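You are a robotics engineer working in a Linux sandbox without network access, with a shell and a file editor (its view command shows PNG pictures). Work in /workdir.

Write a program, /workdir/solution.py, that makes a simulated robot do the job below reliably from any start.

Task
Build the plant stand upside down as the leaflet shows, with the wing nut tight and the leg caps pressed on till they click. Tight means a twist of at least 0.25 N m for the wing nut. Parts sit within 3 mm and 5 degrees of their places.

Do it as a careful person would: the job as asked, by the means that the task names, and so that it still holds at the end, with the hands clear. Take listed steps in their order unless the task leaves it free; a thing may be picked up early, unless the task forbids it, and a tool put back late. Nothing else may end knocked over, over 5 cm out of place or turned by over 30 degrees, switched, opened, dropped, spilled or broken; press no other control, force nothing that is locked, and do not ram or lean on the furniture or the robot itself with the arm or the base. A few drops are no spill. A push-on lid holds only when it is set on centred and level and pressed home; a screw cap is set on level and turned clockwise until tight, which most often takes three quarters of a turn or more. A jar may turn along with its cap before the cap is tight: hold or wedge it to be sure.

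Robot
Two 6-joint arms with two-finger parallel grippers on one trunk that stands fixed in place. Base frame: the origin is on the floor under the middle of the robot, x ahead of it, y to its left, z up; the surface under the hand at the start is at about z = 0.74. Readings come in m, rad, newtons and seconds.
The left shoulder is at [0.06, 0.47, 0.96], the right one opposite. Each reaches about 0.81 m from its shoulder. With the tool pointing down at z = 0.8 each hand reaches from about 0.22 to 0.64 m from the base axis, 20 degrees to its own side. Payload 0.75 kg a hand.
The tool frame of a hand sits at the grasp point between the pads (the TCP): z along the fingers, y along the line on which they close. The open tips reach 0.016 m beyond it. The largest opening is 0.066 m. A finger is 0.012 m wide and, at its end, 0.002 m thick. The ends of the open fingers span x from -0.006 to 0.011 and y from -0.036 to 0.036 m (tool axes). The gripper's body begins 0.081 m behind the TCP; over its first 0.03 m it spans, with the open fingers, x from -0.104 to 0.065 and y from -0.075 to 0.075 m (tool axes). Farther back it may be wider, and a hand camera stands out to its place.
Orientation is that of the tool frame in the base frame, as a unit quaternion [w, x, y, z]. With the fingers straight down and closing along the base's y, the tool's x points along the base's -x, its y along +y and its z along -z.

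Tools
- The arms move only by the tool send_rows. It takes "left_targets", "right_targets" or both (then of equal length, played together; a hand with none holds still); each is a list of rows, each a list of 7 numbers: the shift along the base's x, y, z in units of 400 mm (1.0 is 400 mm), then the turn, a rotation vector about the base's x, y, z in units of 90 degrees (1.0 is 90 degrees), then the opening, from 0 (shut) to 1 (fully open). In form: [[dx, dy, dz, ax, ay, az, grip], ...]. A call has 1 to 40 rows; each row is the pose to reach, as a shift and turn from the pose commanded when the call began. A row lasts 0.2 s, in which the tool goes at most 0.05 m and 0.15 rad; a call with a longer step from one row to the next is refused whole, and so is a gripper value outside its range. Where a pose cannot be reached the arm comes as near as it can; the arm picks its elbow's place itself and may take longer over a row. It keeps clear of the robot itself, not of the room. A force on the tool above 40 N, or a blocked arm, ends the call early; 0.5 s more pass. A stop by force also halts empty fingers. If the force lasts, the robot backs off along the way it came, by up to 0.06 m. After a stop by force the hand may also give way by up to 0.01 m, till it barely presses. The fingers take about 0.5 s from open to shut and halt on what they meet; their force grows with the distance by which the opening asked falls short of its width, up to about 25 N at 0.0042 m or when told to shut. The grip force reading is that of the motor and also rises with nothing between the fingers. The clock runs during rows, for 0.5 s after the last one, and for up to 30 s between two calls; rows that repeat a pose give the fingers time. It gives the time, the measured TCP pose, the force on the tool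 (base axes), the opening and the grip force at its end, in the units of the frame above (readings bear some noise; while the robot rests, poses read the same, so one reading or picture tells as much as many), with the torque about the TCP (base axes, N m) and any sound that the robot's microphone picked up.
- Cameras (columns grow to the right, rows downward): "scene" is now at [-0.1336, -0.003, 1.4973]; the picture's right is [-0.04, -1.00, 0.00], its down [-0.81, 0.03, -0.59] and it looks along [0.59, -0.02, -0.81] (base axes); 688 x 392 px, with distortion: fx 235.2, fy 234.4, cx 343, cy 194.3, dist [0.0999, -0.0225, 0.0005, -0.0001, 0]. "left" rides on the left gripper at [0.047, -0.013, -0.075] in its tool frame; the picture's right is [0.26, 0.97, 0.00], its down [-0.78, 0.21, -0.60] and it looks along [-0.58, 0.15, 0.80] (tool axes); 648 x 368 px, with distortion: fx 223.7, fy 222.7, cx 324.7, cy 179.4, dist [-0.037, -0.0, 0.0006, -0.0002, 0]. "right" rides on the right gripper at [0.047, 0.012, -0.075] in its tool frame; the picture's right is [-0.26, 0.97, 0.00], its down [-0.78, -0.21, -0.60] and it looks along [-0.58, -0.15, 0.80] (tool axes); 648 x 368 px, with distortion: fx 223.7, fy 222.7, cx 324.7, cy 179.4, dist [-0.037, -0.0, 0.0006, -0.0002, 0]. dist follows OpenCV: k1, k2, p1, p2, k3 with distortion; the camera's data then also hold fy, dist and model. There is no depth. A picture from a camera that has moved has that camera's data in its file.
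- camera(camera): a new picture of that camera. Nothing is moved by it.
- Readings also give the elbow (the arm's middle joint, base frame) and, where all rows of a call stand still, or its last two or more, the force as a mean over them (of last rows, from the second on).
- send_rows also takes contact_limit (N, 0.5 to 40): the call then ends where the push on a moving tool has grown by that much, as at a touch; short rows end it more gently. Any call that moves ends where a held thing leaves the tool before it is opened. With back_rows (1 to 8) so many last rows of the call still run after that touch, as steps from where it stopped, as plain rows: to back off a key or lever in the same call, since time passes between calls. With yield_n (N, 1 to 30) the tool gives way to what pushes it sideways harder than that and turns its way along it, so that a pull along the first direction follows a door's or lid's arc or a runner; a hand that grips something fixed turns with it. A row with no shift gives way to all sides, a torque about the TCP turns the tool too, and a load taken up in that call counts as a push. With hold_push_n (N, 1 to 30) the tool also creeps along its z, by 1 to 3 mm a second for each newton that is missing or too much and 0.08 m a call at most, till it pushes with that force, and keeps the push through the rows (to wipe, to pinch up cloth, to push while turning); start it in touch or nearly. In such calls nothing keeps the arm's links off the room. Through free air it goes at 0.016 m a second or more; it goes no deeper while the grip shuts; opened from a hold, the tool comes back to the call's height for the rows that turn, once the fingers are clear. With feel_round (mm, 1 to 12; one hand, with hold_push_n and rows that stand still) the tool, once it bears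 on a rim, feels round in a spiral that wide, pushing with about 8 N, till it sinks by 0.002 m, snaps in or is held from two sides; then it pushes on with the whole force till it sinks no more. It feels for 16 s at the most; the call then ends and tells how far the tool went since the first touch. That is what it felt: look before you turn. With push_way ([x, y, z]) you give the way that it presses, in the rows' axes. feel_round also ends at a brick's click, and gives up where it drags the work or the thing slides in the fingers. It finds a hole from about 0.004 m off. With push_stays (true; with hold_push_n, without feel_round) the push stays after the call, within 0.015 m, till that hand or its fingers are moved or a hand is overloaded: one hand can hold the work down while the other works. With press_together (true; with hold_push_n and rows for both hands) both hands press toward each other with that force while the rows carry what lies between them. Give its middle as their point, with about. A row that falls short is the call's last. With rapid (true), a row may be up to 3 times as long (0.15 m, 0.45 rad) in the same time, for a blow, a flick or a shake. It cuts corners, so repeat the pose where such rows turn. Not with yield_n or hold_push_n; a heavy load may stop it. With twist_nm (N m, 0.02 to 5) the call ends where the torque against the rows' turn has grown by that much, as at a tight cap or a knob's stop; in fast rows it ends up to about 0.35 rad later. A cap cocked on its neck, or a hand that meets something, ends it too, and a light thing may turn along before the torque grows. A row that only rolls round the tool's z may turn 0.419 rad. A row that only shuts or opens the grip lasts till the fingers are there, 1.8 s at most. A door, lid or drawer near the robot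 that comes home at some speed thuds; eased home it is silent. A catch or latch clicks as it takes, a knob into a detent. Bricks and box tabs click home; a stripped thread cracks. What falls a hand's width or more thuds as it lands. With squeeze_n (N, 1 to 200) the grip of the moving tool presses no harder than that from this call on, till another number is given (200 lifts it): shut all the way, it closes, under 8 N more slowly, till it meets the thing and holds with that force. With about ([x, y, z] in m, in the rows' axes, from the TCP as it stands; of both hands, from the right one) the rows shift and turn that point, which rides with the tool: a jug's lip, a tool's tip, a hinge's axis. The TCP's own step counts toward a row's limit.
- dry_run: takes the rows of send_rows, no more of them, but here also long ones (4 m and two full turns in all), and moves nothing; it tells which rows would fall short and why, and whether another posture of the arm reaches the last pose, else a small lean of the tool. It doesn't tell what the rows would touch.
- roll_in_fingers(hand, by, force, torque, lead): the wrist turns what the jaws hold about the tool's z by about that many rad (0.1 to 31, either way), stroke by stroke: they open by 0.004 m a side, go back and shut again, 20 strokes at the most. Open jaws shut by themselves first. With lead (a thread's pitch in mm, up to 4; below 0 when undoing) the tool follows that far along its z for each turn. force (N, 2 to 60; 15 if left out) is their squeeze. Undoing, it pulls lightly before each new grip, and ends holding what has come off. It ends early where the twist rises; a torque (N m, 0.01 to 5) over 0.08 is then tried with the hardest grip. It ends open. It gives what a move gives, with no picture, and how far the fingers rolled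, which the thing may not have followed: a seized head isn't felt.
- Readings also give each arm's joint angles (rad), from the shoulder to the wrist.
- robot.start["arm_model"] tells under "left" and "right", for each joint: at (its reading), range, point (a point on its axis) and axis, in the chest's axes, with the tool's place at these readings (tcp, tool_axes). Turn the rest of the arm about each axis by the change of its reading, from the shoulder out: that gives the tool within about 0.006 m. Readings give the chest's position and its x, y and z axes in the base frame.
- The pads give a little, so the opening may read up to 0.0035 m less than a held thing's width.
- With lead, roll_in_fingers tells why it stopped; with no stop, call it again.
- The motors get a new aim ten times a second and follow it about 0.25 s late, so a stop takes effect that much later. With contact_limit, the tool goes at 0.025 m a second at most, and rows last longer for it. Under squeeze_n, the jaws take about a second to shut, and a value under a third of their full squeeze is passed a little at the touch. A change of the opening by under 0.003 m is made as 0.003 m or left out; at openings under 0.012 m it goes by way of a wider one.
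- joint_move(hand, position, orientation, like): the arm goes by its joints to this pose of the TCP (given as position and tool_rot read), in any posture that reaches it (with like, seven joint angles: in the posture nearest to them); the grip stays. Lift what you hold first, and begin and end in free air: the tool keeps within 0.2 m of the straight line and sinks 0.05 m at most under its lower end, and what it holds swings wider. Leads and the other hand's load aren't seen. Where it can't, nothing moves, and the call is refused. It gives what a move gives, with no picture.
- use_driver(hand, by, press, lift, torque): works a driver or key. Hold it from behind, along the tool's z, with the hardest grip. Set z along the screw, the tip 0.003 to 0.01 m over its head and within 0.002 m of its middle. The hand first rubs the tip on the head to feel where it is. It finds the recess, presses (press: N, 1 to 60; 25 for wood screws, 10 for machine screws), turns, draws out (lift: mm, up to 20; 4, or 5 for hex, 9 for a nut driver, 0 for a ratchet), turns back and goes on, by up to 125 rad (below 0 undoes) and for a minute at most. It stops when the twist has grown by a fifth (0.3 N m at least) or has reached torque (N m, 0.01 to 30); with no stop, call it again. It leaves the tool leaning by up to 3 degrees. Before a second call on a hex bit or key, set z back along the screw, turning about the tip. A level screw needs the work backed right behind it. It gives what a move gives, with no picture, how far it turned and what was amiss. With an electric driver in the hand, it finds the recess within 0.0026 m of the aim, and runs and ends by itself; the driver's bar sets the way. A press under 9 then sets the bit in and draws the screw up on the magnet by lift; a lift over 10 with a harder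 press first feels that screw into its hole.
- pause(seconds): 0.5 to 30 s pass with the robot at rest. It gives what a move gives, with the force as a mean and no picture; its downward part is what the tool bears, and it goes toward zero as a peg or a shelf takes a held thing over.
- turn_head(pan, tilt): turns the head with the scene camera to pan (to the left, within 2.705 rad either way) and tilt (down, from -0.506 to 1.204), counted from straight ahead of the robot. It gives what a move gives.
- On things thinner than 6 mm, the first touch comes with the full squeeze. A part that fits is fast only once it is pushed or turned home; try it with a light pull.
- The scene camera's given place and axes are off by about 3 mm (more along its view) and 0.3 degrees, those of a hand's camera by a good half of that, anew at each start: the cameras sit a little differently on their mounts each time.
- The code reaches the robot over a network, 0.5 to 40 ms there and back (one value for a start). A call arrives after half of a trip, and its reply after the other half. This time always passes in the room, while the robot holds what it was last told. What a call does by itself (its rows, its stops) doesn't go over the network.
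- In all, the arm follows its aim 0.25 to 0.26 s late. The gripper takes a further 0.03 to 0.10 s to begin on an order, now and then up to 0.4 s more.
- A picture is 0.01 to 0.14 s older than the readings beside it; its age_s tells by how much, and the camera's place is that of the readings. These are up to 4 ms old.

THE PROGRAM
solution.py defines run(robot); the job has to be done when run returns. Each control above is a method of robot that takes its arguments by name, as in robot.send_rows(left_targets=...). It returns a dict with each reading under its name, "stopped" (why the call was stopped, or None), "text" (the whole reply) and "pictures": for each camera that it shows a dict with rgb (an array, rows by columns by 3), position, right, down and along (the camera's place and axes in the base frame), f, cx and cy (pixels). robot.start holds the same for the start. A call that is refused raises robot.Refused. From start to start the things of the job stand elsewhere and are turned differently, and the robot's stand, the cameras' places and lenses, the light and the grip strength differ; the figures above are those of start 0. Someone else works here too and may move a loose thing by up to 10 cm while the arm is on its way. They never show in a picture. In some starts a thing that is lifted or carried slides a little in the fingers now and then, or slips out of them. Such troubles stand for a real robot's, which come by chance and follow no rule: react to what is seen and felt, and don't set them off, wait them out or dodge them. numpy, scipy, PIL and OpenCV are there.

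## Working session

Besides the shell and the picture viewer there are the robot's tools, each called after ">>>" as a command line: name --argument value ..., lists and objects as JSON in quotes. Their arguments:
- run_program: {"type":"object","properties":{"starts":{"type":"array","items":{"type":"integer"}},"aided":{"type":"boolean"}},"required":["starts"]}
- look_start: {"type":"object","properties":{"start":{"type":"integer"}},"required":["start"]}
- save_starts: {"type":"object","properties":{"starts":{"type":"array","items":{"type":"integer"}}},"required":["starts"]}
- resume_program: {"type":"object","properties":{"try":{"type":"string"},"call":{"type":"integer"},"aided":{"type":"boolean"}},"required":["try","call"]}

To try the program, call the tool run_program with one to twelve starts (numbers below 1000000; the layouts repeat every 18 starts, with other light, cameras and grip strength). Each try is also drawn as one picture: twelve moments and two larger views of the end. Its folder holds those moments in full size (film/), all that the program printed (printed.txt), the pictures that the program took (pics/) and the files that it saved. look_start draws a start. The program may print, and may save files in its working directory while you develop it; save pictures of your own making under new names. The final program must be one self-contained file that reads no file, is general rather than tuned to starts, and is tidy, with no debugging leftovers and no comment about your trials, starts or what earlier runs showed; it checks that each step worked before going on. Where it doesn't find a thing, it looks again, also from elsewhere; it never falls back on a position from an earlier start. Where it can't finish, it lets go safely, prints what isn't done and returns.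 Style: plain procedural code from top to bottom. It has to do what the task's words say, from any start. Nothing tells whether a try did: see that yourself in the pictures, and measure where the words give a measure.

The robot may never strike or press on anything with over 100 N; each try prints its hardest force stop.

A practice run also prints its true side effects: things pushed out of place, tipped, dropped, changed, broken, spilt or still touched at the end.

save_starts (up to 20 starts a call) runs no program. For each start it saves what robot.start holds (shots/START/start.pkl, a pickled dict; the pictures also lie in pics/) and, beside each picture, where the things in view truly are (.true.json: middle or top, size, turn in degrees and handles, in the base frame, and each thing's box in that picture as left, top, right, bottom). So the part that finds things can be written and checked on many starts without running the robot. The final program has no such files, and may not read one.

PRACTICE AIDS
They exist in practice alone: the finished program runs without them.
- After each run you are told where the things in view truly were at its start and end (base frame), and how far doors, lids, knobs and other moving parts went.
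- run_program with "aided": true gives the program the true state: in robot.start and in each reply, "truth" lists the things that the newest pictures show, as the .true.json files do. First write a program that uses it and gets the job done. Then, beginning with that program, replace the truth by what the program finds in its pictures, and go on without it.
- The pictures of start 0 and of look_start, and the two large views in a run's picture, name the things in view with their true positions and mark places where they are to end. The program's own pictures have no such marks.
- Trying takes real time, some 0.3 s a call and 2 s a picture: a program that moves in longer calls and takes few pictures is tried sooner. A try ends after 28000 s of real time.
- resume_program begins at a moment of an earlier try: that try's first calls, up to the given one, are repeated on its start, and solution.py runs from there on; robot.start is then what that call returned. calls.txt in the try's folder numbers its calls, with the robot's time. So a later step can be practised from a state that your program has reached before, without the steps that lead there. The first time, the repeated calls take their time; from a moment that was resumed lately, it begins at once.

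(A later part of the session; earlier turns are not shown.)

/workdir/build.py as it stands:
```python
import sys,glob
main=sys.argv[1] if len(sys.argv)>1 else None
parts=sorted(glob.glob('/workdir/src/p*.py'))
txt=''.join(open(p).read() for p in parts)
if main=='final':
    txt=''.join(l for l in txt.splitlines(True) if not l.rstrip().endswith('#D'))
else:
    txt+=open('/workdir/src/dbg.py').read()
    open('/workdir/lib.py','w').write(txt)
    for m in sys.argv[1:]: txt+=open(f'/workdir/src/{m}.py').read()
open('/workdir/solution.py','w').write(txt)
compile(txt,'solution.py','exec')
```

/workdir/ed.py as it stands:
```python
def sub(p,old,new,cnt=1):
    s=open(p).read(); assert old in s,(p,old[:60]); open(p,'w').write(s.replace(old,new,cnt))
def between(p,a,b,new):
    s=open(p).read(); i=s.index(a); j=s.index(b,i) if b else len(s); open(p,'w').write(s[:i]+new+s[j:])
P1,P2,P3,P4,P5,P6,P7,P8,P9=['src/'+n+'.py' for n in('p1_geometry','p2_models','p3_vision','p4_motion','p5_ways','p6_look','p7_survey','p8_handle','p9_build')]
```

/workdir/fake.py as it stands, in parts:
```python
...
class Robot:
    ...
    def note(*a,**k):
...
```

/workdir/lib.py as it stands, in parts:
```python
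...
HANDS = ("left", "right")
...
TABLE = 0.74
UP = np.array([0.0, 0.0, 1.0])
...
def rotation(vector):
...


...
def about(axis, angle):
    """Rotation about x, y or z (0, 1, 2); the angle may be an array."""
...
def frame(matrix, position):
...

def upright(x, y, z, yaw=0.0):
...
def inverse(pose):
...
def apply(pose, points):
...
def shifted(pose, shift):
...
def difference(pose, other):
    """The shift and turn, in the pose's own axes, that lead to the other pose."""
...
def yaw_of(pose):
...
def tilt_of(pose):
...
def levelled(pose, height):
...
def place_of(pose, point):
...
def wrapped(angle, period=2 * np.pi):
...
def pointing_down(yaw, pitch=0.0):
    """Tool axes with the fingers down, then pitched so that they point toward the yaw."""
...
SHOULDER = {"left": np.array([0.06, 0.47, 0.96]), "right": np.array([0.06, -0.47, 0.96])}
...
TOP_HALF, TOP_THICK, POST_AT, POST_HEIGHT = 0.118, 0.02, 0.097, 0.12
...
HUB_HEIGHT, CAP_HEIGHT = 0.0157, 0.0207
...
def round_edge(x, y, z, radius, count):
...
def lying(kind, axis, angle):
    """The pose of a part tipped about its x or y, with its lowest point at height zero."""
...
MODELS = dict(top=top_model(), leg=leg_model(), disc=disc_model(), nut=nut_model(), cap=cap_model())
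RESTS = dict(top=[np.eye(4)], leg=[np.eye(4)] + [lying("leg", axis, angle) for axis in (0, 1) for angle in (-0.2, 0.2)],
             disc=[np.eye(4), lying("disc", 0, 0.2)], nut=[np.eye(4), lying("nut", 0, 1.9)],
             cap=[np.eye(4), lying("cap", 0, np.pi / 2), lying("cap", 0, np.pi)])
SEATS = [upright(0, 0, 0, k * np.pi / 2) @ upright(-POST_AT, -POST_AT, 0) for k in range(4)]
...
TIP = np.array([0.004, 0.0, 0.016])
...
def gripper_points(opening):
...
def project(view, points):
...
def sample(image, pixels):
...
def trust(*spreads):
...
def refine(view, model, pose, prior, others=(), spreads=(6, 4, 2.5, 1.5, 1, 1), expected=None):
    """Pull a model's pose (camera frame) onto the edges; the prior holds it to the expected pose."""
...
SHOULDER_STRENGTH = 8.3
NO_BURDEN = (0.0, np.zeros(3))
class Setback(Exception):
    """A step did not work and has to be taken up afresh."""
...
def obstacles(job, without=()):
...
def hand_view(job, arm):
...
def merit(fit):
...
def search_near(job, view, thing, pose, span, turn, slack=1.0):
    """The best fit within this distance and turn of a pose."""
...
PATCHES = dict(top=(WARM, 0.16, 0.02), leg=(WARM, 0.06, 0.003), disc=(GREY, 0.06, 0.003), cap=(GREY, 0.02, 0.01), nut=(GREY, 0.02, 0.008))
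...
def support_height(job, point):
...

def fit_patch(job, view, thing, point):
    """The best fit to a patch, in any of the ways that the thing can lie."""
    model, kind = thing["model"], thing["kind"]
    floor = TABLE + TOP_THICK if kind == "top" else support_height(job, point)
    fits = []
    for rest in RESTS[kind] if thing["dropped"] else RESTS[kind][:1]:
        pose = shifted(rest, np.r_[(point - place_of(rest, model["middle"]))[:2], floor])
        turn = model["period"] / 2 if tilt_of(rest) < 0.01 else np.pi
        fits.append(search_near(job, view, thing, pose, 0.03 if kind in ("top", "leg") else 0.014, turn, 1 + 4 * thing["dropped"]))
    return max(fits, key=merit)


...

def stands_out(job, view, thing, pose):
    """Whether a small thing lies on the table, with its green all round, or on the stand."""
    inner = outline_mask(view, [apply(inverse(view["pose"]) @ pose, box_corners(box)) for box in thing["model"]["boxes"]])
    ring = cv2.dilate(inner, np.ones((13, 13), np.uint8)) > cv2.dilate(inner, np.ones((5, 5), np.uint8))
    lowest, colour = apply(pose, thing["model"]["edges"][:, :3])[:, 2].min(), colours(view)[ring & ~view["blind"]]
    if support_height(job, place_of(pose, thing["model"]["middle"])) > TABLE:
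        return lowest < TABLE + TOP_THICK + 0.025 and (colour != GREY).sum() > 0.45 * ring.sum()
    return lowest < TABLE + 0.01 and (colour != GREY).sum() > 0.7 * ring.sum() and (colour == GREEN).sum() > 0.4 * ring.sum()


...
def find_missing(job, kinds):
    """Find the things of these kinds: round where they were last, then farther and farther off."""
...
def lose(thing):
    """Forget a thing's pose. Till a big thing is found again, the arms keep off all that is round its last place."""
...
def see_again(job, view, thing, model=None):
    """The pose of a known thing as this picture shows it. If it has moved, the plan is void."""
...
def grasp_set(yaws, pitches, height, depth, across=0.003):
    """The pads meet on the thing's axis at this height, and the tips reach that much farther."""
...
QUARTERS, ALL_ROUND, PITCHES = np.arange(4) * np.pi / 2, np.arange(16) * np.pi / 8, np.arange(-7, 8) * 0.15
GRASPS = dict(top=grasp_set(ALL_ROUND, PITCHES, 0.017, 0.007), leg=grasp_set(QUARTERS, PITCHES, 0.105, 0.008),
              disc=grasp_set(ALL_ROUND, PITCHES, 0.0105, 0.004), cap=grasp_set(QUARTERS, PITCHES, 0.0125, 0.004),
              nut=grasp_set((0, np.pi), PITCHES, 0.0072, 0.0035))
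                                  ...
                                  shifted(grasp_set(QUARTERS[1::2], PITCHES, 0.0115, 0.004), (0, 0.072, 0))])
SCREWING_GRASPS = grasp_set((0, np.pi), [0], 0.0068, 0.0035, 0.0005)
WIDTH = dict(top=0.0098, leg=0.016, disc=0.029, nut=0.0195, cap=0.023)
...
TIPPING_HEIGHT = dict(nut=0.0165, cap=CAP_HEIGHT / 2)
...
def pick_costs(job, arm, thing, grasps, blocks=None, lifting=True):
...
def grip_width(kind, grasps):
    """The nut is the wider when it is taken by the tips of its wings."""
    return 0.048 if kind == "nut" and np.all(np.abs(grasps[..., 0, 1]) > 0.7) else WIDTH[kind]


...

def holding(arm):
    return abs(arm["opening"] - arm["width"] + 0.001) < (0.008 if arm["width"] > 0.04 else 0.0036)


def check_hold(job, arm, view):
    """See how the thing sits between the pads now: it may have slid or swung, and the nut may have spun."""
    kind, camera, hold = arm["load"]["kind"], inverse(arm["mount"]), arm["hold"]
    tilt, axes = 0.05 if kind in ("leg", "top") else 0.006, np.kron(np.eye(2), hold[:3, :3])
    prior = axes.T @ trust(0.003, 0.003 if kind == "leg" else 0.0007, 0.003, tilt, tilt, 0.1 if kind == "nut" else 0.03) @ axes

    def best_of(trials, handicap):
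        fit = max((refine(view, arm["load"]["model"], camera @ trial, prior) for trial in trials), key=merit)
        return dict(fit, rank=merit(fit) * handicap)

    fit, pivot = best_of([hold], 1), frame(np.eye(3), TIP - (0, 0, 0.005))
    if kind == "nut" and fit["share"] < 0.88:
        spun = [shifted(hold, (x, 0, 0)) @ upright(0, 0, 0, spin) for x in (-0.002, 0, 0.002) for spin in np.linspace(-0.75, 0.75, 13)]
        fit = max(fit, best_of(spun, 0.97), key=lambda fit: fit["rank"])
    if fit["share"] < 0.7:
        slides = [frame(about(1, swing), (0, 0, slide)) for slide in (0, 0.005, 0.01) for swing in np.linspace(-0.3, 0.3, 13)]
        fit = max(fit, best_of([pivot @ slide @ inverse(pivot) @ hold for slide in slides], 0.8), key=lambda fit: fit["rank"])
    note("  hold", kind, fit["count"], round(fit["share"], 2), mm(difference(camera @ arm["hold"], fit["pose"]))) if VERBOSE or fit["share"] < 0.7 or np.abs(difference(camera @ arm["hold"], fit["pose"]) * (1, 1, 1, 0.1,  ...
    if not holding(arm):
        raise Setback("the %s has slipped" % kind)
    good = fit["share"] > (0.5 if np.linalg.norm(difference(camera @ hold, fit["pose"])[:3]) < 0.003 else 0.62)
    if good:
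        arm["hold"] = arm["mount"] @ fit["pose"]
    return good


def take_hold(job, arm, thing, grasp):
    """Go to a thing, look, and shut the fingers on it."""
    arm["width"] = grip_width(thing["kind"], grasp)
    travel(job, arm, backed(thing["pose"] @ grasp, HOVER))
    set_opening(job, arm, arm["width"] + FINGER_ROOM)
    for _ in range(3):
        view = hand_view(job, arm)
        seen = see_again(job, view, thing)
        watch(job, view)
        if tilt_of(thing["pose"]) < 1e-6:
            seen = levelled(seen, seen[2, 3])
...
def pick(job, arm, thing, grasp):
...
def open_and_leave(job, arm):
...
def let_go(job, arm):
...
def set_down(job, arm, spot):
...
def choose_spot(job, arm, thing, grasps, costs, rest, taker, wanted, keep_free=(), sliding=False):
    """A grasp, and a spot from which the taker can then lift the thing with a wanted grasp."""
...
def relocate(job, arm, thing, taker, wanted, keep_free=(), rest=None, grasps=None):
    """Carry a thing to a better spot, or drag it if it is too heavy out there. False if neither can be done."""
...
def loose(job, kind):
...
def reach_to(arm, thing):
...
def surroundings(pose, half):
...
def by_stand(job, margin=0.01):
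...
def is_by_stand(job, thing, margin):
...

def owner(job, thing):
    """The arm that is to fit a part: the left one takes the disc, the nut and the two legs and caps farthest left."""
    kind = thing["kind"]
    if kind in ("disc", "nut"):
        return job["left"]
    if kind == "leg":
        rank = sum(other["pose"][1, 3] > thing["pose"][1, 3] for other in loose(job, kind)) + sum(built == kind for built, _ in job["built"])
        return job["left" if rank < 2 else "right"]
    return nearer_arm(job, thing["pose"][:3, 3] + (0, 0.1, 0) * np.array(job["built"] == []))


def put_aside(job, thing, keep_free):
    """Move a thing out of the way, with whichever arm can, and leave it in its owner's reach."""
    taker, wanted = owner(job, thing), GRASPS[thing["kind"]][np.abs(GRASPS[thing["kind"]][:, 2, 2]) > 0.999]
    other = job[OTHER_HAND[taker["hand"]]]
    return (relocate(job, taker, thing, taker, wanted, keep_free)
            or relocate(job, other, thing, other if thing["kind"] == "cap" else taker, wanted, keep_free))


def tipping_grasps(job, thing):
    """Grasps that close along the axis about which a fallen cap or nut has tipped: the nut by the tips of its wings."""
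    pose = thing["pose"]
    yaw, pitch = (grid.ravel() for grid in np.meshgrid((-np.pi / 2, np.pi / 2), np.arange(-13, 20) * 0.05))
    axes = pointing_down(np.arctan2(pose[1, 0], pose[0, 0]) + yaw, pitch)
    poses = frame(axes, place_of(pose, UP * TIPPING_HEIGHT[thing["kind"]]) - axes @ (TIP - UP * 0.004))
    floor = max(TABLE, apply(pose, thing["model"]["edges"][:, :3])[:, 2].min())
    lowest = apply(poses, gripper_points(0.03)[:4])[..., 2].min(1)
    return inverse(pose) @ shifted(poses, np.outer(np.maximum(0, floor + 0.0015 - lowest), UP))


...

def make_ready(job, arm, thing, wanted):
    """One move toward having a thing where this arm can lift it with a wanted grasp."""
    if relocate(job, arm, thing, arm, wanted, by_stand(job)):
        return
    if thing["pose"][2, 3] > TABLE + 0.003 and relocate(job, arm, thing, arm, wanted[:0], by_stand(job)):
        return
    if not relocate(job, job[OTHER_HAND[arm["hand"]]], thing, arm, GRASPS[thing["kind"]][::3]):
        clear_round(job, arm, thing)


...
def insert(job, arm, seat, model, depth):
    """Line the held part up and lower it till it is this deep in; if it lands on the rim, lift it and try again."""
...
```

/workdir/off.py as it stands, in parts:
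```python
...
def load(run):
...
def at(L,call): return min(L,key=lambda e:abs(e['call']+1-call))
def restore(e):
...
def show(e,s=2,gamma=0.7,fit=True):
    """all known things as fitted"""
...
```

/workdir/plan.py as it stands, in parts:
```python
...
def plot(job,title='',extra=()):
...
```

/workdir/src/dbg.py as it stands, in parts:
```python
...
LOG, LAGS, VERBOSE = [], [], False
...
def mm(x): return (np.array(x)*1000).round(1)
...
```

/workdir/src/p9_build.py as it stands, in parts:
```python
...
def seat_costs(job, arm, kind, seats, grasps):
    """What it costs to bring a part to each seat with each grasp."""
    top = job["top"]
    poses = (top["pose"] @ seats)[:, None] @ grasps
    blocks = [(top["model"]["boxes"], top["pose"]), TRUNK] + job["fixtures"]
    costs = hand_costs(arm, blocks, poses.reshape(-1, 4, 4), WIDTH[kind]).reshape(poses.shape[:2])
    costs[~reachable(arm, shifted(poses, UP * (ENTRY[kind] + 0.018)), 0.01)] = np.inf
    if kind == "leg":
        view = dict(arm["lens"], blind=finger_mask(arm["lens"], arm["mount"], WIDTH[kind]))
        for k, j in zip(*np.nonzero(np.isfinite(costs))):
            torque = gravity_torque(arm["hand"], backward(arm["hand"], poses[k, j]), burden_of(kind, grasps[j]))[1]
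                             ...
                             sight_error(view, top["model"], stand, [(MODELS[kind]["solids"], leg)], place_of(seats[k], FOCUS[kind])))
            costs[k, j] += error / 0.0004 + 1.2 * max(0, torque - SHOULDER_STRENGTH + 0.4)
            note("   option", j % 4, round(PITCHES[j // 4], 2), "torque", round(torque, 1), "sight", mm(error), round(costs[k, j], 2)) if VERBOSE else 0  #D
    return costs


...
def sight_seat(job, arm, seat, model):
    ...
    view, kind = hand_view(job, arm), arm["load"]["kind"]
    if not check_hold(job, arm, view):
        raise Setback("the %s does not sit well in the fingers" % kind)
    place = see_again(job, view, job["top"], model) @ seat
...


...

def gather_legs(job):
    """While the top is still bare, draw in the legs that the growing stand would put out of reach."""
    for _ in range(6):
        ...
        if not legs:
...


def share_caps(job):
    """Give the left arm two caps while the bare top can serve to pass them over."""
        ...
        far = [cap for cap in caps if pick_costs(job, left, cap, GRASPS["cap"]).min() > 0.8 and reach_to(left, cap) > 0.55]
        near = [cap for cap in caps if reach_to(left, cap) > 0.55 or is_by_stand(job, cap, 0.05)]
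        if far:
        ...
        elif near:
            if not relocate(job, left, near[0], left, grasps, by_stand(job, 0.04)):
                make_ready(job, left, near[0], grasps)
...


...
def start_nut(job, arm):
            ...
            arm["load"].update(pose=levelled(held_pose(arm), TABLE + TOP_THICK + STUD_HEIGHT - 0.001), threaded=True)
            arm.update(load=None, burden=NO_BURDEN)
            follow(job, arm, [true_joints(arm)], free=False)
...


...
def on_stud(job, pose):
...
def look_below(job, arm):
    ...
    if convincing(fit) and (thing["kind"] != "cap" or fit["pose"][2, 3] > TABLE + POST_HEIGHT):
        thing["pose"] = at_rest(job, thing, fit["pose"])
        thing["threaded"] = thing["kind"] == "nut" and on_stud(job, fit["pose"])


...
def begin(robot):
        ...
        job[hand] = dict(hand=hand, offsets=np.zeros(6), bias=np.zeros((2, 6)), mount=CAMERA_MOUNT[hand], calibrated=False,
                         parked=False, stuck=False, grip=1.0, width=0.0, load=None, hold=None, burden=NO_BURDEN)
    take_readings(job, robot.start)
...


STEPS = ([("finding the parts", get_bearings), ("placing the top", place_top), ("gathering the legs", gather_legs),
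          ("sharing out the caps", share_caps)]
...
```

```bash
cd /workdir; grep -n "" runs/022_start77/notes.txt | sed -n 38,112p | cut -c1-140
```

```text
38: relocate right cap to [ 0.34  -0.037  0.76 ]
39: took right cap [ 0.275 -0.311  0.74 ] lean 0.0 op 0.0221 [-0.3 -0.1 -0.1] call 113
40: relocate left cap to [0.428 0.26  0.74 ]
41: took left cap [0.292 0.038 0.76 ] lean 0.0 op 0.0221 [0.1 0.6 0.1] call 150
42:  hold cap 52 0.96 [ 0.1  0.1 -3.5  6.  -0.9  4.5]
43: relocate left cap to [0.428 0.344 0.74 ]
44: took left cap [ 0.334 -0.037  0.76 ] lean 0.0 op 0.0221 [-0.9 -0.4 -1.1] call 170
45:== fit_leg call 189 t 16
46: took left leg [0.299 0.297 0.74 ] lean 0.15 op 0.0157 [-0.5  0.1 -0.2] call 195
47: bring left leg cost 1.37 torque 8.3 r 0.536
48:  aligned 1 [-0.1  0.3 -0.1 -1.4 -0.7  4.6] call 204
49:  sink 0:12.6 0:11.7 3:6.2
50:  in [ 0.2 -1.1  6.  -7.6 -1.   6.6]
51:  sink 0:3.2 0:2.4 3:2.5 6:2.5
52: inspect leg 251 0.97 [-0.   0.   0.8  4.3 -2.5 -8.6] call 216
53:== fit_leg call 216 t 16
54: took left leg [0.569 0.27  0.74 ] lean 0.45 op 0.0157 [ 0.2  0.2 -0.4] call 222
55: bring left leg cost 1.12 torque 6.8 r 0.405
56:  hold leg 119 0.92 [  -0.6  -30.5    2.7 -289.     0.8   -8. ]
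57:  hold leg 160 0.92 [  -0.1  -14.9   -0.8 -150.4   -8.     0.2]
58:  hold leg 167 0.88 [  -0.2  -14.     0.6 -131.     2.8   -0.7]
59:  hold leg 199 0.98 [   0.2  -13.9    0.6 -128.5   -1.1   -1.7]
60:  hold leg 180 0.94 [   0.1  -14.3    0.3 -131.6    0.6    1.9]
61:  hold leg 147 0.94 [  -0.1  -15.     0.3 -141.9    1.8    1. ]
62:  hold leg 122 0.94 [   0.2  -15.4    0.3 -147.6   -3.8    0.7]
63:  hold leg 97 0.76 [-0.5 -4.8  5.3 50.5 17.1 40.4]
64:SETBACK the leg cannot be lined up with its place call 269
65:== fit_leg call 269 t 21
66:  hold leg 75 0.86 [  -3.3  -34.3    7.  -314.8   19.   -25.6]
67:  see leg 105 0.56 [ -1.7 -22.4   3.7  16.3  21.   19.4]
68:  found leg [0.271 0.27  0.74 ] -90 tilt 0.0 161 1.0
69:SETBACK the leg is not where it was call 279
70:== fit_leg call 279 t 23
71: took left leg [0.27 0.27 0.74] lean 0.0 op 0.0157 [-1.1  0.2 -0.6] call 285
72: bring left leg cost 0.83 torque 6.4 r 0.407
73:  hold leg 170 0.93 [ -0.4  -4.   -1.3 -38.8   4.9   0. ]
74:  aligned 4 [ 0.1 -0.1 -0.1 -4.5 -3.1  0.1] call 310
75:  sink 0:13.9 0:10.6 0:7.6
76:  in [-0.4  0.2  7.1  0.5 -2.3 -4. ]
77:  sink 0:3.3 0:0.4
78: inspect leg 231 0.94 [-0.5 -0.9  0.9 -0.9 -3.2  2.5] call 320
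79:== fit_leg call 320 t 24
80: took right leg [ 0.292 -0.192  0.74 ] lean 0.15 op 0.0157 [ 0.4 -0.5 -1.8] call 326
81:  hold leg 169 0.87 [ -1.1  -0.2   2.2 -34.2 -16.8 -10.1]
82: bring right leg cost 1.78 torque 8.8 r 0.559
83:  hold leg 177 0.92 [ 0.5 -0.2 -2.5 31.2 16.4  9.2]
84:  aligned 1 [ 0.3  0.1  0.1 18.4  7.5 -1.1] call 335
85:  sink 0:13.7 0:13.4 3:5.1
86:  in [-0.4  0.6  5.5  2.7  7.9 -1.1]
87:  sink 0:3.7 0:1.0 0:1.0 3:1.0 6:0.9
88: inspect leg 235 0.91 [-0.6  0.5  0.5 -9.   7.7  1. ] call 348
89:== fit_leg call 348 t 24
90: took right leg [ 0.541 -0.193  0.74 ] lean 0.45 op 0.0157 [-0.2  0.6 -0.6] call 353
91: bring right leg cost 1.32 torque 7.9 r 0.452
92:  hold leg 44 0.77 [-3.8  4.8 16.5 57.3 52.8  8.1]
93:  hold leg 105 1.0 [   3.9  -14.6  -15.1 -139.4  -48.1   -3.1]
94:  hold leg 96 0.82 [   0.2  -15.3   -0.4 -147.9  -10.5  -10.6]
95:  hold leg 148 0.94 [   0.5  -13.8   -1.1 -136.7   -0.9    0.9]
96:  hold leg 164 0.91 [  -0.6  -14.     1.2 -131.7    6.5   -3.9]
97:  hold leg 187 0.93 [   0.2  -14.     0.3 -131.8   -1.8   -0.6]
98:  hold leg 205 0.93 [   0.1  -13.7    0.4 -127.6   -1.6   -0.6]
99:  hold leg 230 0.95 [  -0.   -14.2    0.3 -131.5    0.6   -1. ]
100:SETBACK the leg cannot be lined up with its place call 412
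101:== fit_leg call 412 t 29
102:  hold leg 205 0.9 [  -0.1  -14.7    0.7 -133.1    1.4    3.9]
103: took right leg [ 0.297 -0.207  0.74 ] lean 0.0 op 0.0157 [ 0.5 -0.7  0.2] call 426
104:  hold leg 143 0.87 [ -0.9  -0.1   1.3 -34.6 -16.3  -4.5]
105: bring right leg cost 0.7 torque 7.0 r 0.446
106:  hold leg 143 0.89 [  0.2  -0.2   0.8 -13.8 -42.   -5.5]
107:  aligned 3 [0.4 0.1 0.1 0.4 1.6 2.3] call 445
108:  sink 0:11.7 0:9.0 0:5.9
109:  in [ 1.1 -0.1  5.3  1.5 -2.3 -8.4]
110:  sink 0:4.1 3:1.6 0:1.6 3:1.5 6:1.5
111: inspect leg 170 0.98 [ 1.8  0.2 -0.7 -4.   0.4  0.7] call 458
112:== fit_disc call 458 t 31
```

```bash
cd /workdir; cat > v/o.py <<'E'
import sys; sys.path.insert(0,'.')
from off import *
rows=[]
for d in sorted(glob.glob('runs/02[012]_start*')):
    try: L=pickle.load(open(d+'/log.pkl','rb'))
    except: continue
    seq=[]
    for e in L+[dict(arm=None)]:
        a=e['arm']
        if a and a['load'] and a['load']['kind']=='leg': seq.append(a['hold'])
        elif seq and (a is None or not a['load']):
            g=inverse(seq[0]); 
            pinch=place_of(g,TIP-(0,0,.008))
            if pinch[2]>0.09 and len(seq)>1:
                z=seq[0][:3,2]; pitch=np.arctan2(z[0],-z[2])
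                sw=[np.arctan2(h[0,2],-h[2,2])-pitch for h in seq]
                com=place_of(seq[0],(0.02,0.02,0.105))-place_of(seq[0],(0,0,0.105))
                rows.append((round(pitch*np.sign(com[0]),2),round(pitch,2),d.split('_')[0][-2:]+'_'+d.split('start')[1],round(max(sw,key=abs),2)))
            seq=[]
import collections
D=collections.defaultdict(list)
for r in rows: D[round(round(r[0]/0.15)*0.15,2),round(round(r[1]/0.15)*0.15,2)].append(r)
for k in sorted(D): print(k,len(D[k]),' '.join('%s:%.2f'%(r[2],r[3]) for r in D[k] if abs(r[3])>0.045))
E
python v/o.py
```

```text
(-0.75, 0.75) 1 
(-0.45, 0.45) 4 21_77:-0.31 21_77:0.05 22_77:-1.13 22_77:-0.90
(-0.3, -0.3) 1 21_79:0.07
(-0.3, 0.3) 9 21_88:-0.06 22_84:-0.08 22_84:-0.10
(-0.15, 0.15) 1 
(0.0, 0.0) 46 21_75:0.05 22_77:-0.05 22_77:0.06 22_81:-0.10
(0.15, -0.15) 14 22_72:-0.05 22_81:-0.05
(0.15, 0.15) 14 22_81:0.07
(0.3, -0.3) 2 
(0.45, -0.45) 1 
(0.45, 0.45) 1 
```

```bash
cd /workdir; for s in 73 77 80; do echo "# $s"; grep -B9 -A4 "nut has slipped" runs/022_start$s/notes.txt | cut -c1-170; done; echo; grep -h -A6 "took left nut" runs/022_start{72,75,76,82,83,84}/notes.txt | grep -E "took|hold|pull|sink" | cut -c1-120
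```

```text
# 73
  sink 0:17.6 3:15.6 0:11.3 0:7.0 0:2.7 0:1.0 0:1.6 3:0.2
 inspect disc 100 0.81 [ -0.8   0.7   0.4   0.9 -13.2   9.3] call 492
== fit_nut call 492 t 37
 took left nut [0.485 0.4   0.74 ] lean 0.01 op 0.0178 [-0.4 -0.4 -1.6] call 498
 bring left nut cost 0.68 torque 5.6 r 0.554
  hold nut 78 0.81 [  0.4   0.4  -2.7  -4.3  -1.5 384.3]
  aligned 5 [-0.1 -0.2 -0.9 -0.9 -2.1  0. ] call 526
  sink 0:11.8 0:11.8 3:11.6
  pull 0.4 op 0.0032
SETBACK the nut has slipped call 532
== fit_nut call 532 t 40
  below 86 0.61 [  -0.1   -1.1   -2.4  -92.1   24.3 -192.5]
  nut 108 0.84 [-0.6 -0.3  7.9]   nut 109 0.85 [-0.7 -0.3  8. ] q5 -0.34 op 0.0171 2.89/0.05/17.1 
  nut 127 0.93 [-0.5 -0.9  7.4] q5 -0.26 op 0.0164 2.90/0.03/16.4 
# 77
  sink 0:14.0 0:11.1 0:8.4 0:5.4 0:2.3 0:1.4 3:1.1 6:0.9
 inspect disc 106 0.82 [   -0.      0.4     1.1    -3.7    -5.  -1542.4] call 496
== fit_nut call 496 t 36
TEXT left hand out of reach, approached as far as the arm can: row 1 (row 1: the arm would meet the robot's body; short by 0.004 m and 0.017 rad)
TEXT left hand out of reach, approached as far as the arm can: row 1 (row 1: the arm would meet the robot's body; short by 0.004 m and 0.017 rad)
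TEXT left hand out of reach, approached as far as the arm can: row 1 (row 1: the arm would meet the robot's body; short by 0.005 m and 0.017 rad)
 took left nut [0.249 0.462 0.74 ] lean 0.01 op 0.0178 [-0.7 -3.6 -1.7] call 506
 bring left nut cost 0.67 torque 5.4 r 0.538
  hold nut 28 0.85 [  0.7  -0.2  -3.8   1.9   0.5 -11.8]
SETBACK the nut has slipped call 515
== fit_nut call 515 t 37
  below 119 0.84 [  1.9  -0.4  -7.4 -15.   -5.1 -12.7]
  nut 112 0.88 [ 0.4  0.3 10. ]   nut 125 0.93 [ 0.2  0.1 10.3] q5 -2.6 op 0.0173 2.89/0.06/15.4 
  nut 123 0.87 [0.3 0.1 8.7] q5 -0.66 op 0.0178 2.89/0.03/15.7 
# 80
 inspect disc 123 0.88 [   0.1    0.8    0.8   -3.8    7.9 -191.3] call 379
== fit_nut call 379 t 23
  watch nut 1.0 0.15 113 0.8 [0.1 0.  2.2] call 382
 took left nut [0.508 0.379 0.74 ] lean 0.0 op 0.0187 [-0.5  0.3 -0. ] call 387
 bring left nut cost 0.56 torque 5.7 r 0.568
  aligned 2 [-0.4  0.4  0.5  1.3 -0.2  0. ] call 401
  sink 0:12.8 0:12.4 3:12.3
  pull 3.0 op 0.0155
  hold nut 87 0.85 [ -0.4   0.   -6.3  -1.7  -0.7 341.4]
SETBACK the nut has slipped call 411
== fit_nut call 411 t 26
  below 88 0.64 [   3.2    0.1  -14.2 -115.8  -48.8  243.5]
  nut 120 0.91 [ 0.6  0.5 10.2]   nut 119 0.89 [ 0.5  0.7 10.8] q5 0.06 op 0.0175 2.89/0.08/15.3 
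  nut 114 0.89 [-0.  -0.5  9.2] q5 -0.62 op 0.0175 2.90/0.03/16.9 

 took left nut [0.506 0.382 0.74 ] lean 0.0 op 0.0187 [ 0.  -0.3 -0.6] call 366
  hold nut 73 0.76 [-1.5 -0.2  1.5 -2.8 50.4 18. ]
  sink 0:12.6 3:12.5
  pull 0.3 op 0.0161
 took left nut [0.709 0.335 0.74 ] lean 0.45 op 0.018 [ 0.   0.3 -0.6] call 400
 took left nut [0.598 0.345 0.74 ] lean 0.0 op 0.019 [-0.3  0.5  1.1] call 418
  sink 0:11.1 0:10.9 3:10.9
  pull 1.1 op 0.0183
 took left nut [0.604 0.273 0.74 ] lean 0.0 op 0.0181 [-0.3 -2.2 -4.6] call 367
  hold nut 82 0.85 [-0.8 -0.2  3.7  0.6 -0.2 -1.6]
  sink 0:10.7 0:10.8 3:10.8
  pull 0.6 op 0.0163
 took left nut [0.544 0.258 0.74 ] lean 0.0 op 0.0186 [-0.  -0.2  0.3] call 425
  sink 0:12.6 0:11.7 3:11.8
  pull 1.8 op 0.0173
 took left nut [0.628 0.339 0.74 ] lean 0.0 op 0.019 [ 0.3 -0.4  1.1] call 333
  sink 0:11.0 0:10.5 3:10.6
  pull 0.5 op 0.0179
 took left nut [0.615 0.425 0.74 ] lean 0.01 op 0.0184 [ 0.4 -0.7 -1. ] call 383
  sink 0:12.2 0:11.6 3:11.6
  pull 0.4 op 0.0167
```

```bash
cd /workdir; cat > v/o.py <<'E'
import sys; sys.path.insert(0,'.')
from off import *
import collections
R=collections.defaultdict(list)
for d in sorted(glob.glob('runs/022_start*')):
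    L=pickle.load(open(d+'/log.pkl','rb')); last=None
    for e in L:
        a=e['arm']
        if a and a['load'] and a['load']['kind']!='top':
            k=a['load']['kind']; h=a['hold']
            if last is not None and last[0]==e['call']-0: continue
            ny=h[1,:3]  # tool y in thing frame
            com=place_of(h,(0.02,0.02,0.105))-place_of(h,(0,0,0.105))
            p=place_of(h,(0,0,dict(cap=0.0125,leg=0.105,nut=0.007,disc=0.01)[k]))
            if np.linalg.norm(p-TIP)>0.03: continue
            R[k].append((1000*p[1]*(np.sign(com[1]) if k=='leg' else 1),1000*ny[2]*(np.sign(com[1]) if k=='leg' else 1),1000*wrapped(np.arctan2(ny[1],ny[0]),np.pi/2)))
for k,v in R.items():
    v=np.array(v); print(k,len(v)); print(np.percentile(v,[2,10,25,50,75,90,98],axis=0).T.round(1))
E
python v/o.py
```

```text
leg 249
[[ -2.9  -0.7  -0.5  -0.    0.1   1.8   3.2]
 [-25.8  -9.5  -5.2  -1.4   4.1  17.1  34.1]
 [ -7.5  -4.1  -1.6   0.7   2.8   4.8   8.5]]
cap 407
[[ -0.4  -0.2  -0.1   0.    0.1   0.2   4.9]
 [-10.1  -6.2  -3.3  -0.2   3.6   8.1  16.6]
 [-31.9 -12.7  -5.   -0.6   3.7  10.   18.1]]
disc 53
[[  -0.    -0.     0.     0.1    0.1    0.1    0.2]
 [ -13.6   -5.5   -3.4    0.3    1.9    6.4    8.2]
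 [-398.9 -393.7 -393.    -2.8    1.4  395.5  395.8]]
nut 46
[[  -0.6   -0.3   -0.2   -0.1    0.     0.1    0.2]
 [ -11.9   -4.2   -2.3    2.4    5.3   11.2   15.4]
 [-382.7  -14.7   -2.6   -0.5    0.9    5.2   26.2]]
```

```bash
cd /workdir; grep -E "cap|==" runs/022_start78/notes.txt | head -40 | cut -c1-130; cat > v/o.py <<'E'
import sys; sys.path.insert(0,'.')
from off import *
from plan import plot
L=load('022_start78')
ims=[plot(restore(at(L,c))[0],str(c)) for c in (58,262)]
cv2.imwrite('v/a.png',np.vstack(ims))
E
python v/o.py
```

```text
== get_bearings call 3 t 0
  found cap [0.221 0.022 0.74 ] -30 tilt 0.0 88 0.9
  found cap [ 0.457 -0.194  0.74 ] -12 tilt 0.0 79 0.89
  found cap [ 0.403 -0.432  0.74 ] 13 tilt 0.0 58 0.87
  found cap [ 0.267 -0.371  0.74 ] 12 tilt 0.0 98 0.97
== place_top call 51 t 8
== gather_legs call 51 t 8
== share_caps call 51 t 8
 relocate right cap to [0.334 0.023 0.76 ]
 took right cap [ 0.457 -0.194  0.74 ] lean 0.0 op 0.0221 [-0.7  0.5 -1.1] call 63
  hold cap 47 0.81 [-0.   0.  -3.3 -0.8 -2.7 -4.3]
 relocate left cap to [0.456 0.344 0.74 ]
 took left cap [0.338 0.024 0.76 ] lean 0.0 op 0.0221 [ 0.2  0.  -0.5] call 81
== fit_leg call 100 t 11
== fit_leg call 132 t 12
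== fit_leg call 159 t 12
== fit_leg call 196 t 13
== fit_disc call 223 t 14
== fit_nut call 256 t 18
== fit_nut call 266 t 19
 relocate left cap to [0.456 0.484 0.74 ]
 took left cap [0.455 0.344 0.74 ] lean 0.0 op 0.0221 [ 0.5  0.5 -0.3] call 278
 relocate left cap to [0.456 0.568 0.74 ]
 took left cap [0.456 0.485 0.74 ] lean 0.0 op 0.0221 [0.4 0.  0. ] call 314
== fit_nut call 324 t 23
== fit_nut call 324 t 23
== fit_nut call 324 t 23
== fit_nut call 324 t 24
== fit_nut call 324 t 24
== fit_nut call 324 t 24
== withdraw call 324 t 24
```

View /workdir/v/a.png

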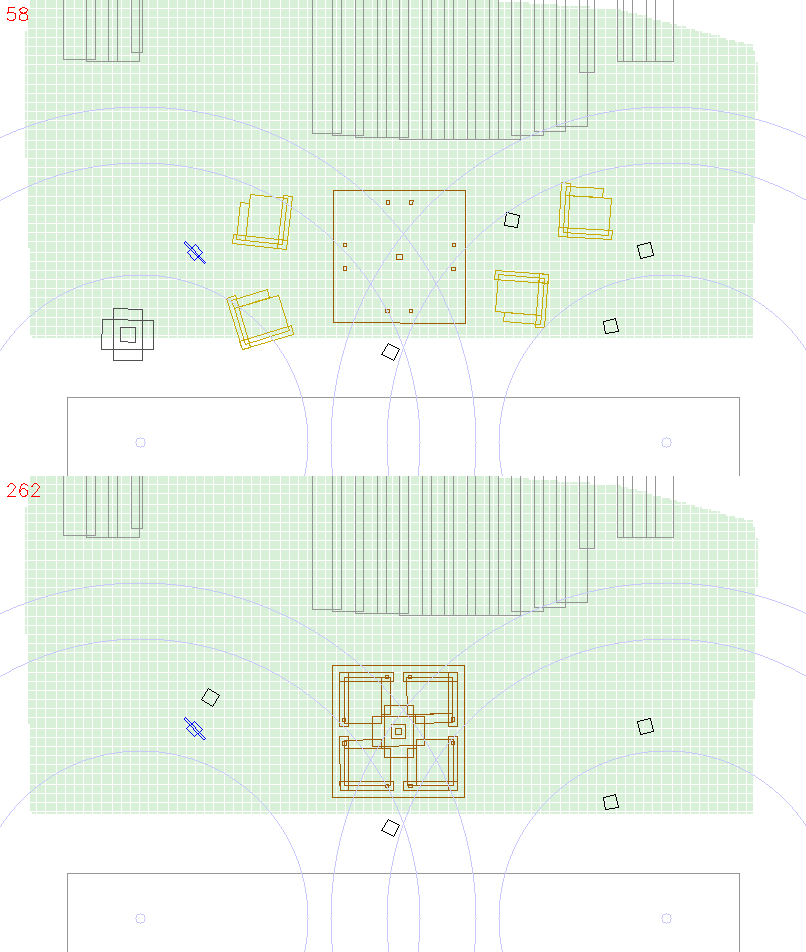

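```bash
cd /workdir; cp -r src old/src_022; cat > v/e2.py <<'E'
import sys; sys.path.insert(0,'.')
from ed import *
# ---- hold
between(P8,'def holding(arm):','def take_hold(','''def holding(arm):
    return abs(arm["opening"] - arm["width"] + 0.0014) < (0.008 if arm["width"] > 0.04 else 0.004)


def pinched(arm, hold):
    """The pose nearest to a hold in which the thing is midway between the pads and its flat sides lie flush with them."""
    axes = hold[:3, :3]
    if arm["load"]["kind"] in ("leg", "cap"):
        face = axes[:, np.abs(axes[1]).argmax()]
        axes = rotation(np.cross(face, (0, np.sign(face[1]), 0)) / np.sinc(np.arccos(min(1, abs(face[1]))) / np.pi)) @ axes
    return frame(axes, place_of(hold, arm["pinch"]) * (1, 0, 1) - axes @ arm["pinch"])


def check_hold(job, arm, view):
    """See how the thing sits between the pads now: it may have slid or swung, and the nut may have spun."""
    kind, model, camera, hold = arm["load"]["kind"], arm["load"]["model"], inverse(arm["mount"]), pinched(arm, arm["hold"])
    effect = np.kron(np.eye(2), hold[:3, :3])
    effect[:3, 3:] = hold[:3, :3] @ np.cross(np.eye(3), arm["pinch"]).T
    swing, spin = 0.05 if kind == "leg" else 0.006, 0.1 if kind == "nut" else 0.015
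    strict, lax = (effect.T @ trust(0.003, 0.0005 * give, 0.003, 0.005 * give, swing, spin) @ effect for give in (0.05, 1))

    def best_of(trials, handicap):
        fit = max((refine(view, model, camera @ trial, strict) for trial in trials), key=merit)
        fit = refine(view, model, fit["pose"], lax, spreads=(1.5, 1, 1))
        return dict(fit, rank=merit(fit) * handicap)

    fit, pivot = best_of([hold], 1), frame(np.eye(3), TIP - (0, 0, 0.005))
    if kind == "nut" and fit["share"] < 0.88:
        spun = [shifted(hold, (x, 0, 0)) @ upright(0, 0, 0, turn) for x in (-0.002, 0, 0.002) for turn in np.linspace(-0.75, 0.75, 13)]
        fit = max(fit, best_of(spun, 0.97), key=lambda fit: fit["rank"])
    if fit["share"] < 0.7:
        slides = [frame(about(1, turn), (0, 0, slide)) for slide in (0, 0.005, 0.01) for turn in np.linspace(-0.3, 0.3, 13)]
        fit = max(fit, best_of([pivot @ slide @ inverse(pivot) @ hold for slide in slides], 0.8), key=lambda fit: fit["rank"])
    note("  hold", kind, fit["count"], round(fit["share"], 2), mm(difference(camera @ arm["hold"], fit["pose"]))) if VERBOSE or fit["share"] < 0.7 or np.abs(difference(camera @ arm["hold"], fit["pose"]) * (1, 1, 1, 0.1, 0.1, 0.02)).max() > 0.003 else 0  #D
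    if not holding(arm):
        raise Setback("the %s has slipped" % kind)
    good = fit["share"] > (0.45 if np.linalg.norm(difference(camera @ hold, fit["pose"])[:3]) < 0.003 else 0.62)
    if good:
        arm["hold"] = arm["mount"] @ fit["pose"]
    return good


''')
sub(P8,'''    if not holding(arm):
        open_and_leave(job, arm)
        lose(thing)
        raise Setback("the fingers missed the %s" % thing["kind"])
    arm.update(load=thing, hold=shifted(hold, -(hold @ grasp)[:3, 3] * (0, 1, 0)))
''','''    if thing["dropped"] and arm["opening"] > 0.003:
        arm["width"] = arm["opening"] + 0.001
    if not holding(arm):
        open_and_leave(job, arm)
        lose(thing)
        raise Setback("the fingers missed the %s" % thing["kind"])
    arm.update(load=thing, grasp=grasp, pinch=place_of(grasp, TIP) if thing["kind"] == "leg" else thing["model"]["middle"])
    arm["hold"] = pinched(arm, hold)
''')
sub(P8,'''    """The nut is the wider when it is taken by the tips of its wings."""
    return 0.048 if kind == "nut" and np.all(np.abs(grasps[..., 0, 1]) > 0.7) else WIDTH[kind]''','''    """The nut is the wider when its wings come between the pads."""
    return 0.048 if kind == "nut" and np.any(np.abs(grasps[..., 0, 1]) > 0.3) else WIDTH[kind]''')
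sub(P9,'''    if not check_hold(job, arm, view):
        raise''','''    if not check_hold(job, arm, view) or np.linalg.norm(arm["hold"][:3, 2] - arm["grasp"][2, :3]) > 0.22:
        raise''')
sub(P9,'''+ 1.2 * max(0, torque - SHOULDER_STRENGTH + 0.4)
''','''+ 1.2 * max(0, torque - SHOULDER_STRENGTH + 0.4) + 6 * max(0, np.arccos(-grasps[j, 2, 2]) - 0.2)
''')
sub(P9,'''load=None, hold=None, burden=NO_BURDEN)''','''load=None, burden=NO_BURDEN)''')
# ---- dropped things
between(P7,'def fit_patch(','def stands_out(','''def lowest_of(thing, pose):
    return apply(pose, thing["model"]["edges"][:, :3])[:, 2].min()


def fit_patch(job, view, thing, point):
    """The best fit to a patch. A thing that has fallen can lie in several ways, and lean on something too."""
    model, kind = thing["model"], thing["kind"]
    floor = TABLE + TOP_THICK if kind == "top" else support_height(job, point)
    fits = []
    for rest in RESTS[kind] if thing["dropped"] else RESTS[kind][:1]:
        pose = shifted(rest, np.r_[(point - place_of(rest, model["middle"]))[:2], floor])
        for slack in (1, 5) if thing["dropped"] else (1,):
            fit = search_near(job, view, thing, pose, 0.03 if kind in ("top", "leg") else 0.014, np.pi if tilt_of(rest) > 0.01 else model["period"] / 2, slack)
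            fits.append((merit(fit) * (1 if slack == 1 else 0.85 * (lowest_of(thing, fit["pose"]) > floor - 0.003)), fit))
    return max(fits, key=lambda entry: entry[0])[1]


def at_height(thing, pose, height, eye):
    """A pose slid along the line of sight from the eye till it has this height."""
    ray = place_of(pose, thing["model"]["middle"]) - eye
    return shifted(pose, ray * (height - pose[2, 3]) / ray[2])


def at_rest(job, thing, pose, eye=None):
    """A fitted pose, set exactly on its support if it nearly is."""
    floor = TABLE + TOP_THICK if thing["kind"] == "top" else support_height(job, place_of(pose, thing["model"]["middle"]))
    if thing["kind"] == "top" or (tilt_of(pose) < 0.05 and pose[2, 3] < floor + 0.007):
        return levelled(pose if eye is None else at_height(thing, pose, floor, eye), floor)
    gap = lowest_of(thing, pose) - floor
    return pose if eye is None or gap > 0.004 else at_height(thing, pose, pose[2, 3] - gap, eye)


''')
sub(P7,'''    lowest, colour = apply(pose, thing["model"]["edges"][:, :3])[:, 2].min(), colours''','''    lowest, colour = lowest_of(thing, pose), colours''')
sub(P8,'''SCREWING_GRASPS =''','''FISHING_GRASPS = grasp_set(ALL_ROUND, PITCHES, 0.0, 0.004)
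SCREWING_GRASPS =''')
between(P8,'def owner(job, thing):','def put_aside(','''def owner(job, thing):
    """The arm that is to fit a part: the left one takes the disc, the nut and the two legs and caps nearest to it."""
    rank = sum(reach_to(job["left"], other) < reach_to(job["left"], thing) for other in loose(job, thing["kind"]))
    return job["left" if rank + sum(kind == thing["kind"] for kind, _ in job["built"]) < 2 else "right"]


''')
between(P8,'def tipping_grasps(','def make_ready(','''def arms_for(job, thing):
    return sorted((job[hand] for hand in HANDS), key=lambda arm: reach_to(arm, thing))


def fish_out(job, thing):
    """Take a small thing that lies awkwardly by its middle, any way round, and leave it in the open."""
    pose, thing["dropped"] = thing["pose"], True
    grasps = inverse(pose) @ shifted(FISHING_GRASPS, place_of(pose, thing["model"]["middle"]))
    rest, keep_free = shifted(pose, -UP * lowest_of(thing, pose)), by_stand(job, 0.1) + [surroundings(upright(*pose[:3, 3]), 0.01)]
    return any(relocate(job, arm, thing, arm, grasps[FISHING_GRASPS[:, 2, 2] < -0.999], keep_free, rest, grasps) for arm in arms_for(job, thing))


def clear_round(job, arm, thing):
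    """Get at a thing that is hemmed in: fish it out, or move away what stands nearest to it on the side of the arm."""
    if thing["kind"] in ("cap", "nut") and fish_out(job, thing):
        return
    others = [near for near in job["things"] if near is not thing and near is not job["top"] and near["pose"] is not None]
    way = thing["pose"][:3, 3] + 0.06 * about(2, np.arctan2(*(SHOULDER[arm["hand"]] - thing["pose"][:3, 3])[1::-1]))[:, 0]
    for near in sorted(others, key=lambda near: np.linalg.norm(near["pose"][:3, 3] - way))[:3]:
        if np.linalg.norm(near["pose"][:3, 3] - way) < 0.17 and put_aside(job, near, by_stand(job) + [surroundings(upright(*way), 0.13)]):
            return
    lose(thing)
    raise Setback("the %s cannot be reached" % thing["kind"])


# ---------------------------------------------------------------- setting up what has fallen over

def on_ground(thing):
    """A level frame under the middle of a small thing, with x along the axis about which it has tipped."""
    pose = thing["pose"]
    return upright(*place_of(pose, thing["model"]["middle"])[:2], max(TABLE, lowest_of(thing, pose)), np.arctan2(pose[1, 0], pose[0, 0]))


def laid(thing, ground, tilt):
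    rest = lying(thing["kind"], 0, tilt)
    return ground @ shifted(rest, -place_of(rest, thing["model"]["middle"]) * (1, 1, 0))


def mouth_is_up(view, ground):
    """Whether a cap that lies here shows a dark hole inside a lighter rim."""
    def brightness(points):
        return sample(view["image"], project(view, apply(inverse(view["pose"]) @ ground, points))).mean(-1)

    rim = np.array([[(out, along, CAP_HEIGHT) for along in (-0.003, 0, 0.003)] for out in (0.008, 0.009, 0.01)])
    sides = sorted(brightness(rim @ turn).mean(1).max() for turn in about(2, QUARTERS))
    hole = np.median(brightness(round_edge(0, 0, CAP_HEIGHT, 0.003, 16)[:, :3]))
    note("  mouth", round(hole, 1), np.round(sides, 1))  #D
    return hole + 2 < 0.65 * (sides[1] + 2)


def feel_cap(job, arm, cap):
    """Find out which face a fallen cap lies on: it is shorter than it is wide. Which end is open, the next look will show."""
    widths = []
    for quarter in range(2):
        grasps = inverse(cap["pose"]) @ on_ground(cap) @ GRASPS["cap"][quarter::2][np.abs(GRASPS["cap"][quarter::2, 2, 2]) > 0.95]
        costs = pick_costs(job, arm, cap, grasps)
        if np.isinf(costs).all():
            return False
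        take_hold(job, arm, cap, grasps[costs.argmin()])
        widths.append(arm["opening"])
        let_go(job, arm)
    view = hand_view(job, arm)
    ground = on_ground(dict(cap, pose=see_again(job, view, cap)))
    note("  felt", mm(widths))  #D
    if abs(widths[0] - widths[1]) < 0.0012:
        cap["pose"] = at_rest(job, cap, laid(cap, on_ground(cap), np.pi * mouth_is_up(view, ground)))
    else:
        poses = [laid(cap, on_ground(cap) @ upright(0, 0, 0, yaw), np.pi / 2) for yaw in QUARTERS[np.argmin(widths)::2]]
        cap["pose"] = max(poses, key=lambda pose: pose[:3, 2] @ cap["pose"][:3, 2])
    cap["dropped"] = False
    return True


def tipping_grasps(thing):
    """Grasps that close along the axis about which a cap or the nut has tipped: the nut by the tips of its wings."""
    pose, ground = thing["pose"], on_ground(thing)
    yaw, pitch = (grid.ravel() for grid in np.meshgrid((-np.pi / 2, np.pi / 2), np.arange(-13, 20) * 0.05))
    axes = pointing_down(yaw_of(ground) + yaw, pitch)
    poses = frame(axes, place_of(pose, UP * TIPPING_HEIGHT[thing["kind"]]) - axes @ (TIP - UP * 0.004))
    lowest = apply(poses, gripper_points(0.03)[:4])[..., 2].min(1)
    return inverse(pose) @ shifted(poses, np.outer(np.maximum(0, ground[2, 3] + 0.0015 - lowest), UP))


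def tip_over(job, arm, thing):
    """Pick a thing up with the hand leaning one way and set it down with the hand leaning the other;
    if there is no room for that, take it to where there is."""
    kind, tilt = thing["kind"], np.arctan2(thing["pose"][2, 1], thing["pose"][2, 2]) % (2 * np.pi)
    grasps = tipping_grasps(thing)
    for turn in (1.45, 1.3):
        rest = lying(kind, 0, tilt - turn)
        able = grasps[apply(rest @ grasps, gripper_points(0.06))[..., 2].min(1) > 0.0015]
        plan = choose_spot(job, arm, thing, able, pick_costs(job, arm, thing, able), rest, arm, able[:0], by_stand(job, 0.06))
        if plan:
            note(" tip", arm["hand"], kind, round(tilt, 2), "to", plan[1][:3, 3].round(3))  #D
            pick(job, arm, thing, plan[0])
            set_down(job, arm, plan[1])
            thing.update(dropped=True, pose=laid(thing, on_ground(dict(thing, pose=plan[1])), np.pi / 2 * (tilt > 2.6)))
            see_again(job, hand_view(job, arm), thing)
            return True
    return relocate(job, arm, thing, arm, able, by_stand(job, 0.06), lying(kind, 0, tilt), grasps)


def take_stock(job, kinds):
    """Find the things of these kinds, and set up those that have fallen over."""
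    for _ in range(12):
        find_missing(job, kinds)
        fallen = [thing for kind in kinds for thing in loose(job, kind) if tilt_of(thing["pose"]) > 1 or (kind == "cap" and thing["dropped"])]
        if not fallen:
            return
        thing, arms = fallen[0], arms_for(job, fallen[0])
        remedy = feel_cap if thing["kind"] == "cap" and thing["dropped"] else tip_over
        if is_by_stand(job, thing, 0.02) or not any(remedy(job, arm, thing) for arm in arms):
            clear_round(job, arms[0], thing)
    raise Setback("the %s does not stand up" % thing["kind"])


# ---------------------------------------------------------------- fetching a part

''')
between(P9,'def gather_legs(job):','def share_caps(','''def gather_parts(job):
    """While the top is still bare, move the parts that the growing stand would put out of reach."""
    for _ in range(8):
        take_stock(job, list(PATCHES))
        blocks = obstacles(job) + [(MODELS["leg"]["boxes"], job["top"]["pose"] @ seat) for seat in SEATS]
        near = [thing for thing in job["things"][1:] if is_by_stand(job, thing, 0.12)]
        near = [thing for thing in near if np.isinf(pick_costs(job, owner(job, thing), thing, GRASPS[thing["kind"]], blocks)).all()
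                and not (thing["kind"] == "cap" and owner(job, thing) is job["left"] and thing["pose"][1, 3] < 0)]
        if not near:
            return
        if not put_aside(job, near[0], by_stand(job, 0.01 if near[0]["kind"] == "leg" else 0.06)):
            clear_round(job, owner(job, near[0]), near[0])


''')
sub(P9,'("gathering the legs", gather_legs)','("gathering the parts", gather_parts)')
sub(P9,'''        near = [cap for cap in caps if reach_to(left, cap) > 0.55 or is_by_stand(job, cap, 0.05)]''','''        near = [cap for cap in caps if reach_to(left, cap) > 0.55 or is_by_stand(job, cap, 0.06)]''')
sub(P9,'''            if not relocate(job, left, near[0], left, grasps, by_stand(job, 0.04)):''','''            if not relocate(job, left, near[0], left, grasps, by_stand(job, 0.05)):''')
sub(P9,'''        thing["pose"] = at_rest(job, thing, fit["pose"])
        thing["threaded"] = thing["kind"] == "nut" and on_stud(job, fit["pose"])
''','''        thing.update(pose=at_rest(job, thing, fit["pose"]), dropped=thing["kind"] not in ("top", "cap"),
                     threaded=thing["kind"] == "nut" and on_stud(job, fit["pose"]))
''')
E
python v/e2.py; python build.py xrun; grep -n "grasp\b.*arm\[" src/p9_build.py | head; grep -n '"hold"' src/dbg.py off.py fake.py
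```

```text
113:    note(" bring", arm["hand"], kind, "cost", round(costs[:, grasp].min(), 2), "torque", round(gravity_torque(arm["hand"], backward(arm["hand"], goal), arm["burden"])[1], 1), "r", round(np.linalg.norm((goal[:3, 3] - SHOULDER[arm["hand"]])[:2]), 3))  #D
471:    nearest = min(grasps, key=lambda grasp: np.linalg.norm(difference(grasp, inverse(arm["hold"]))[3:]))
```

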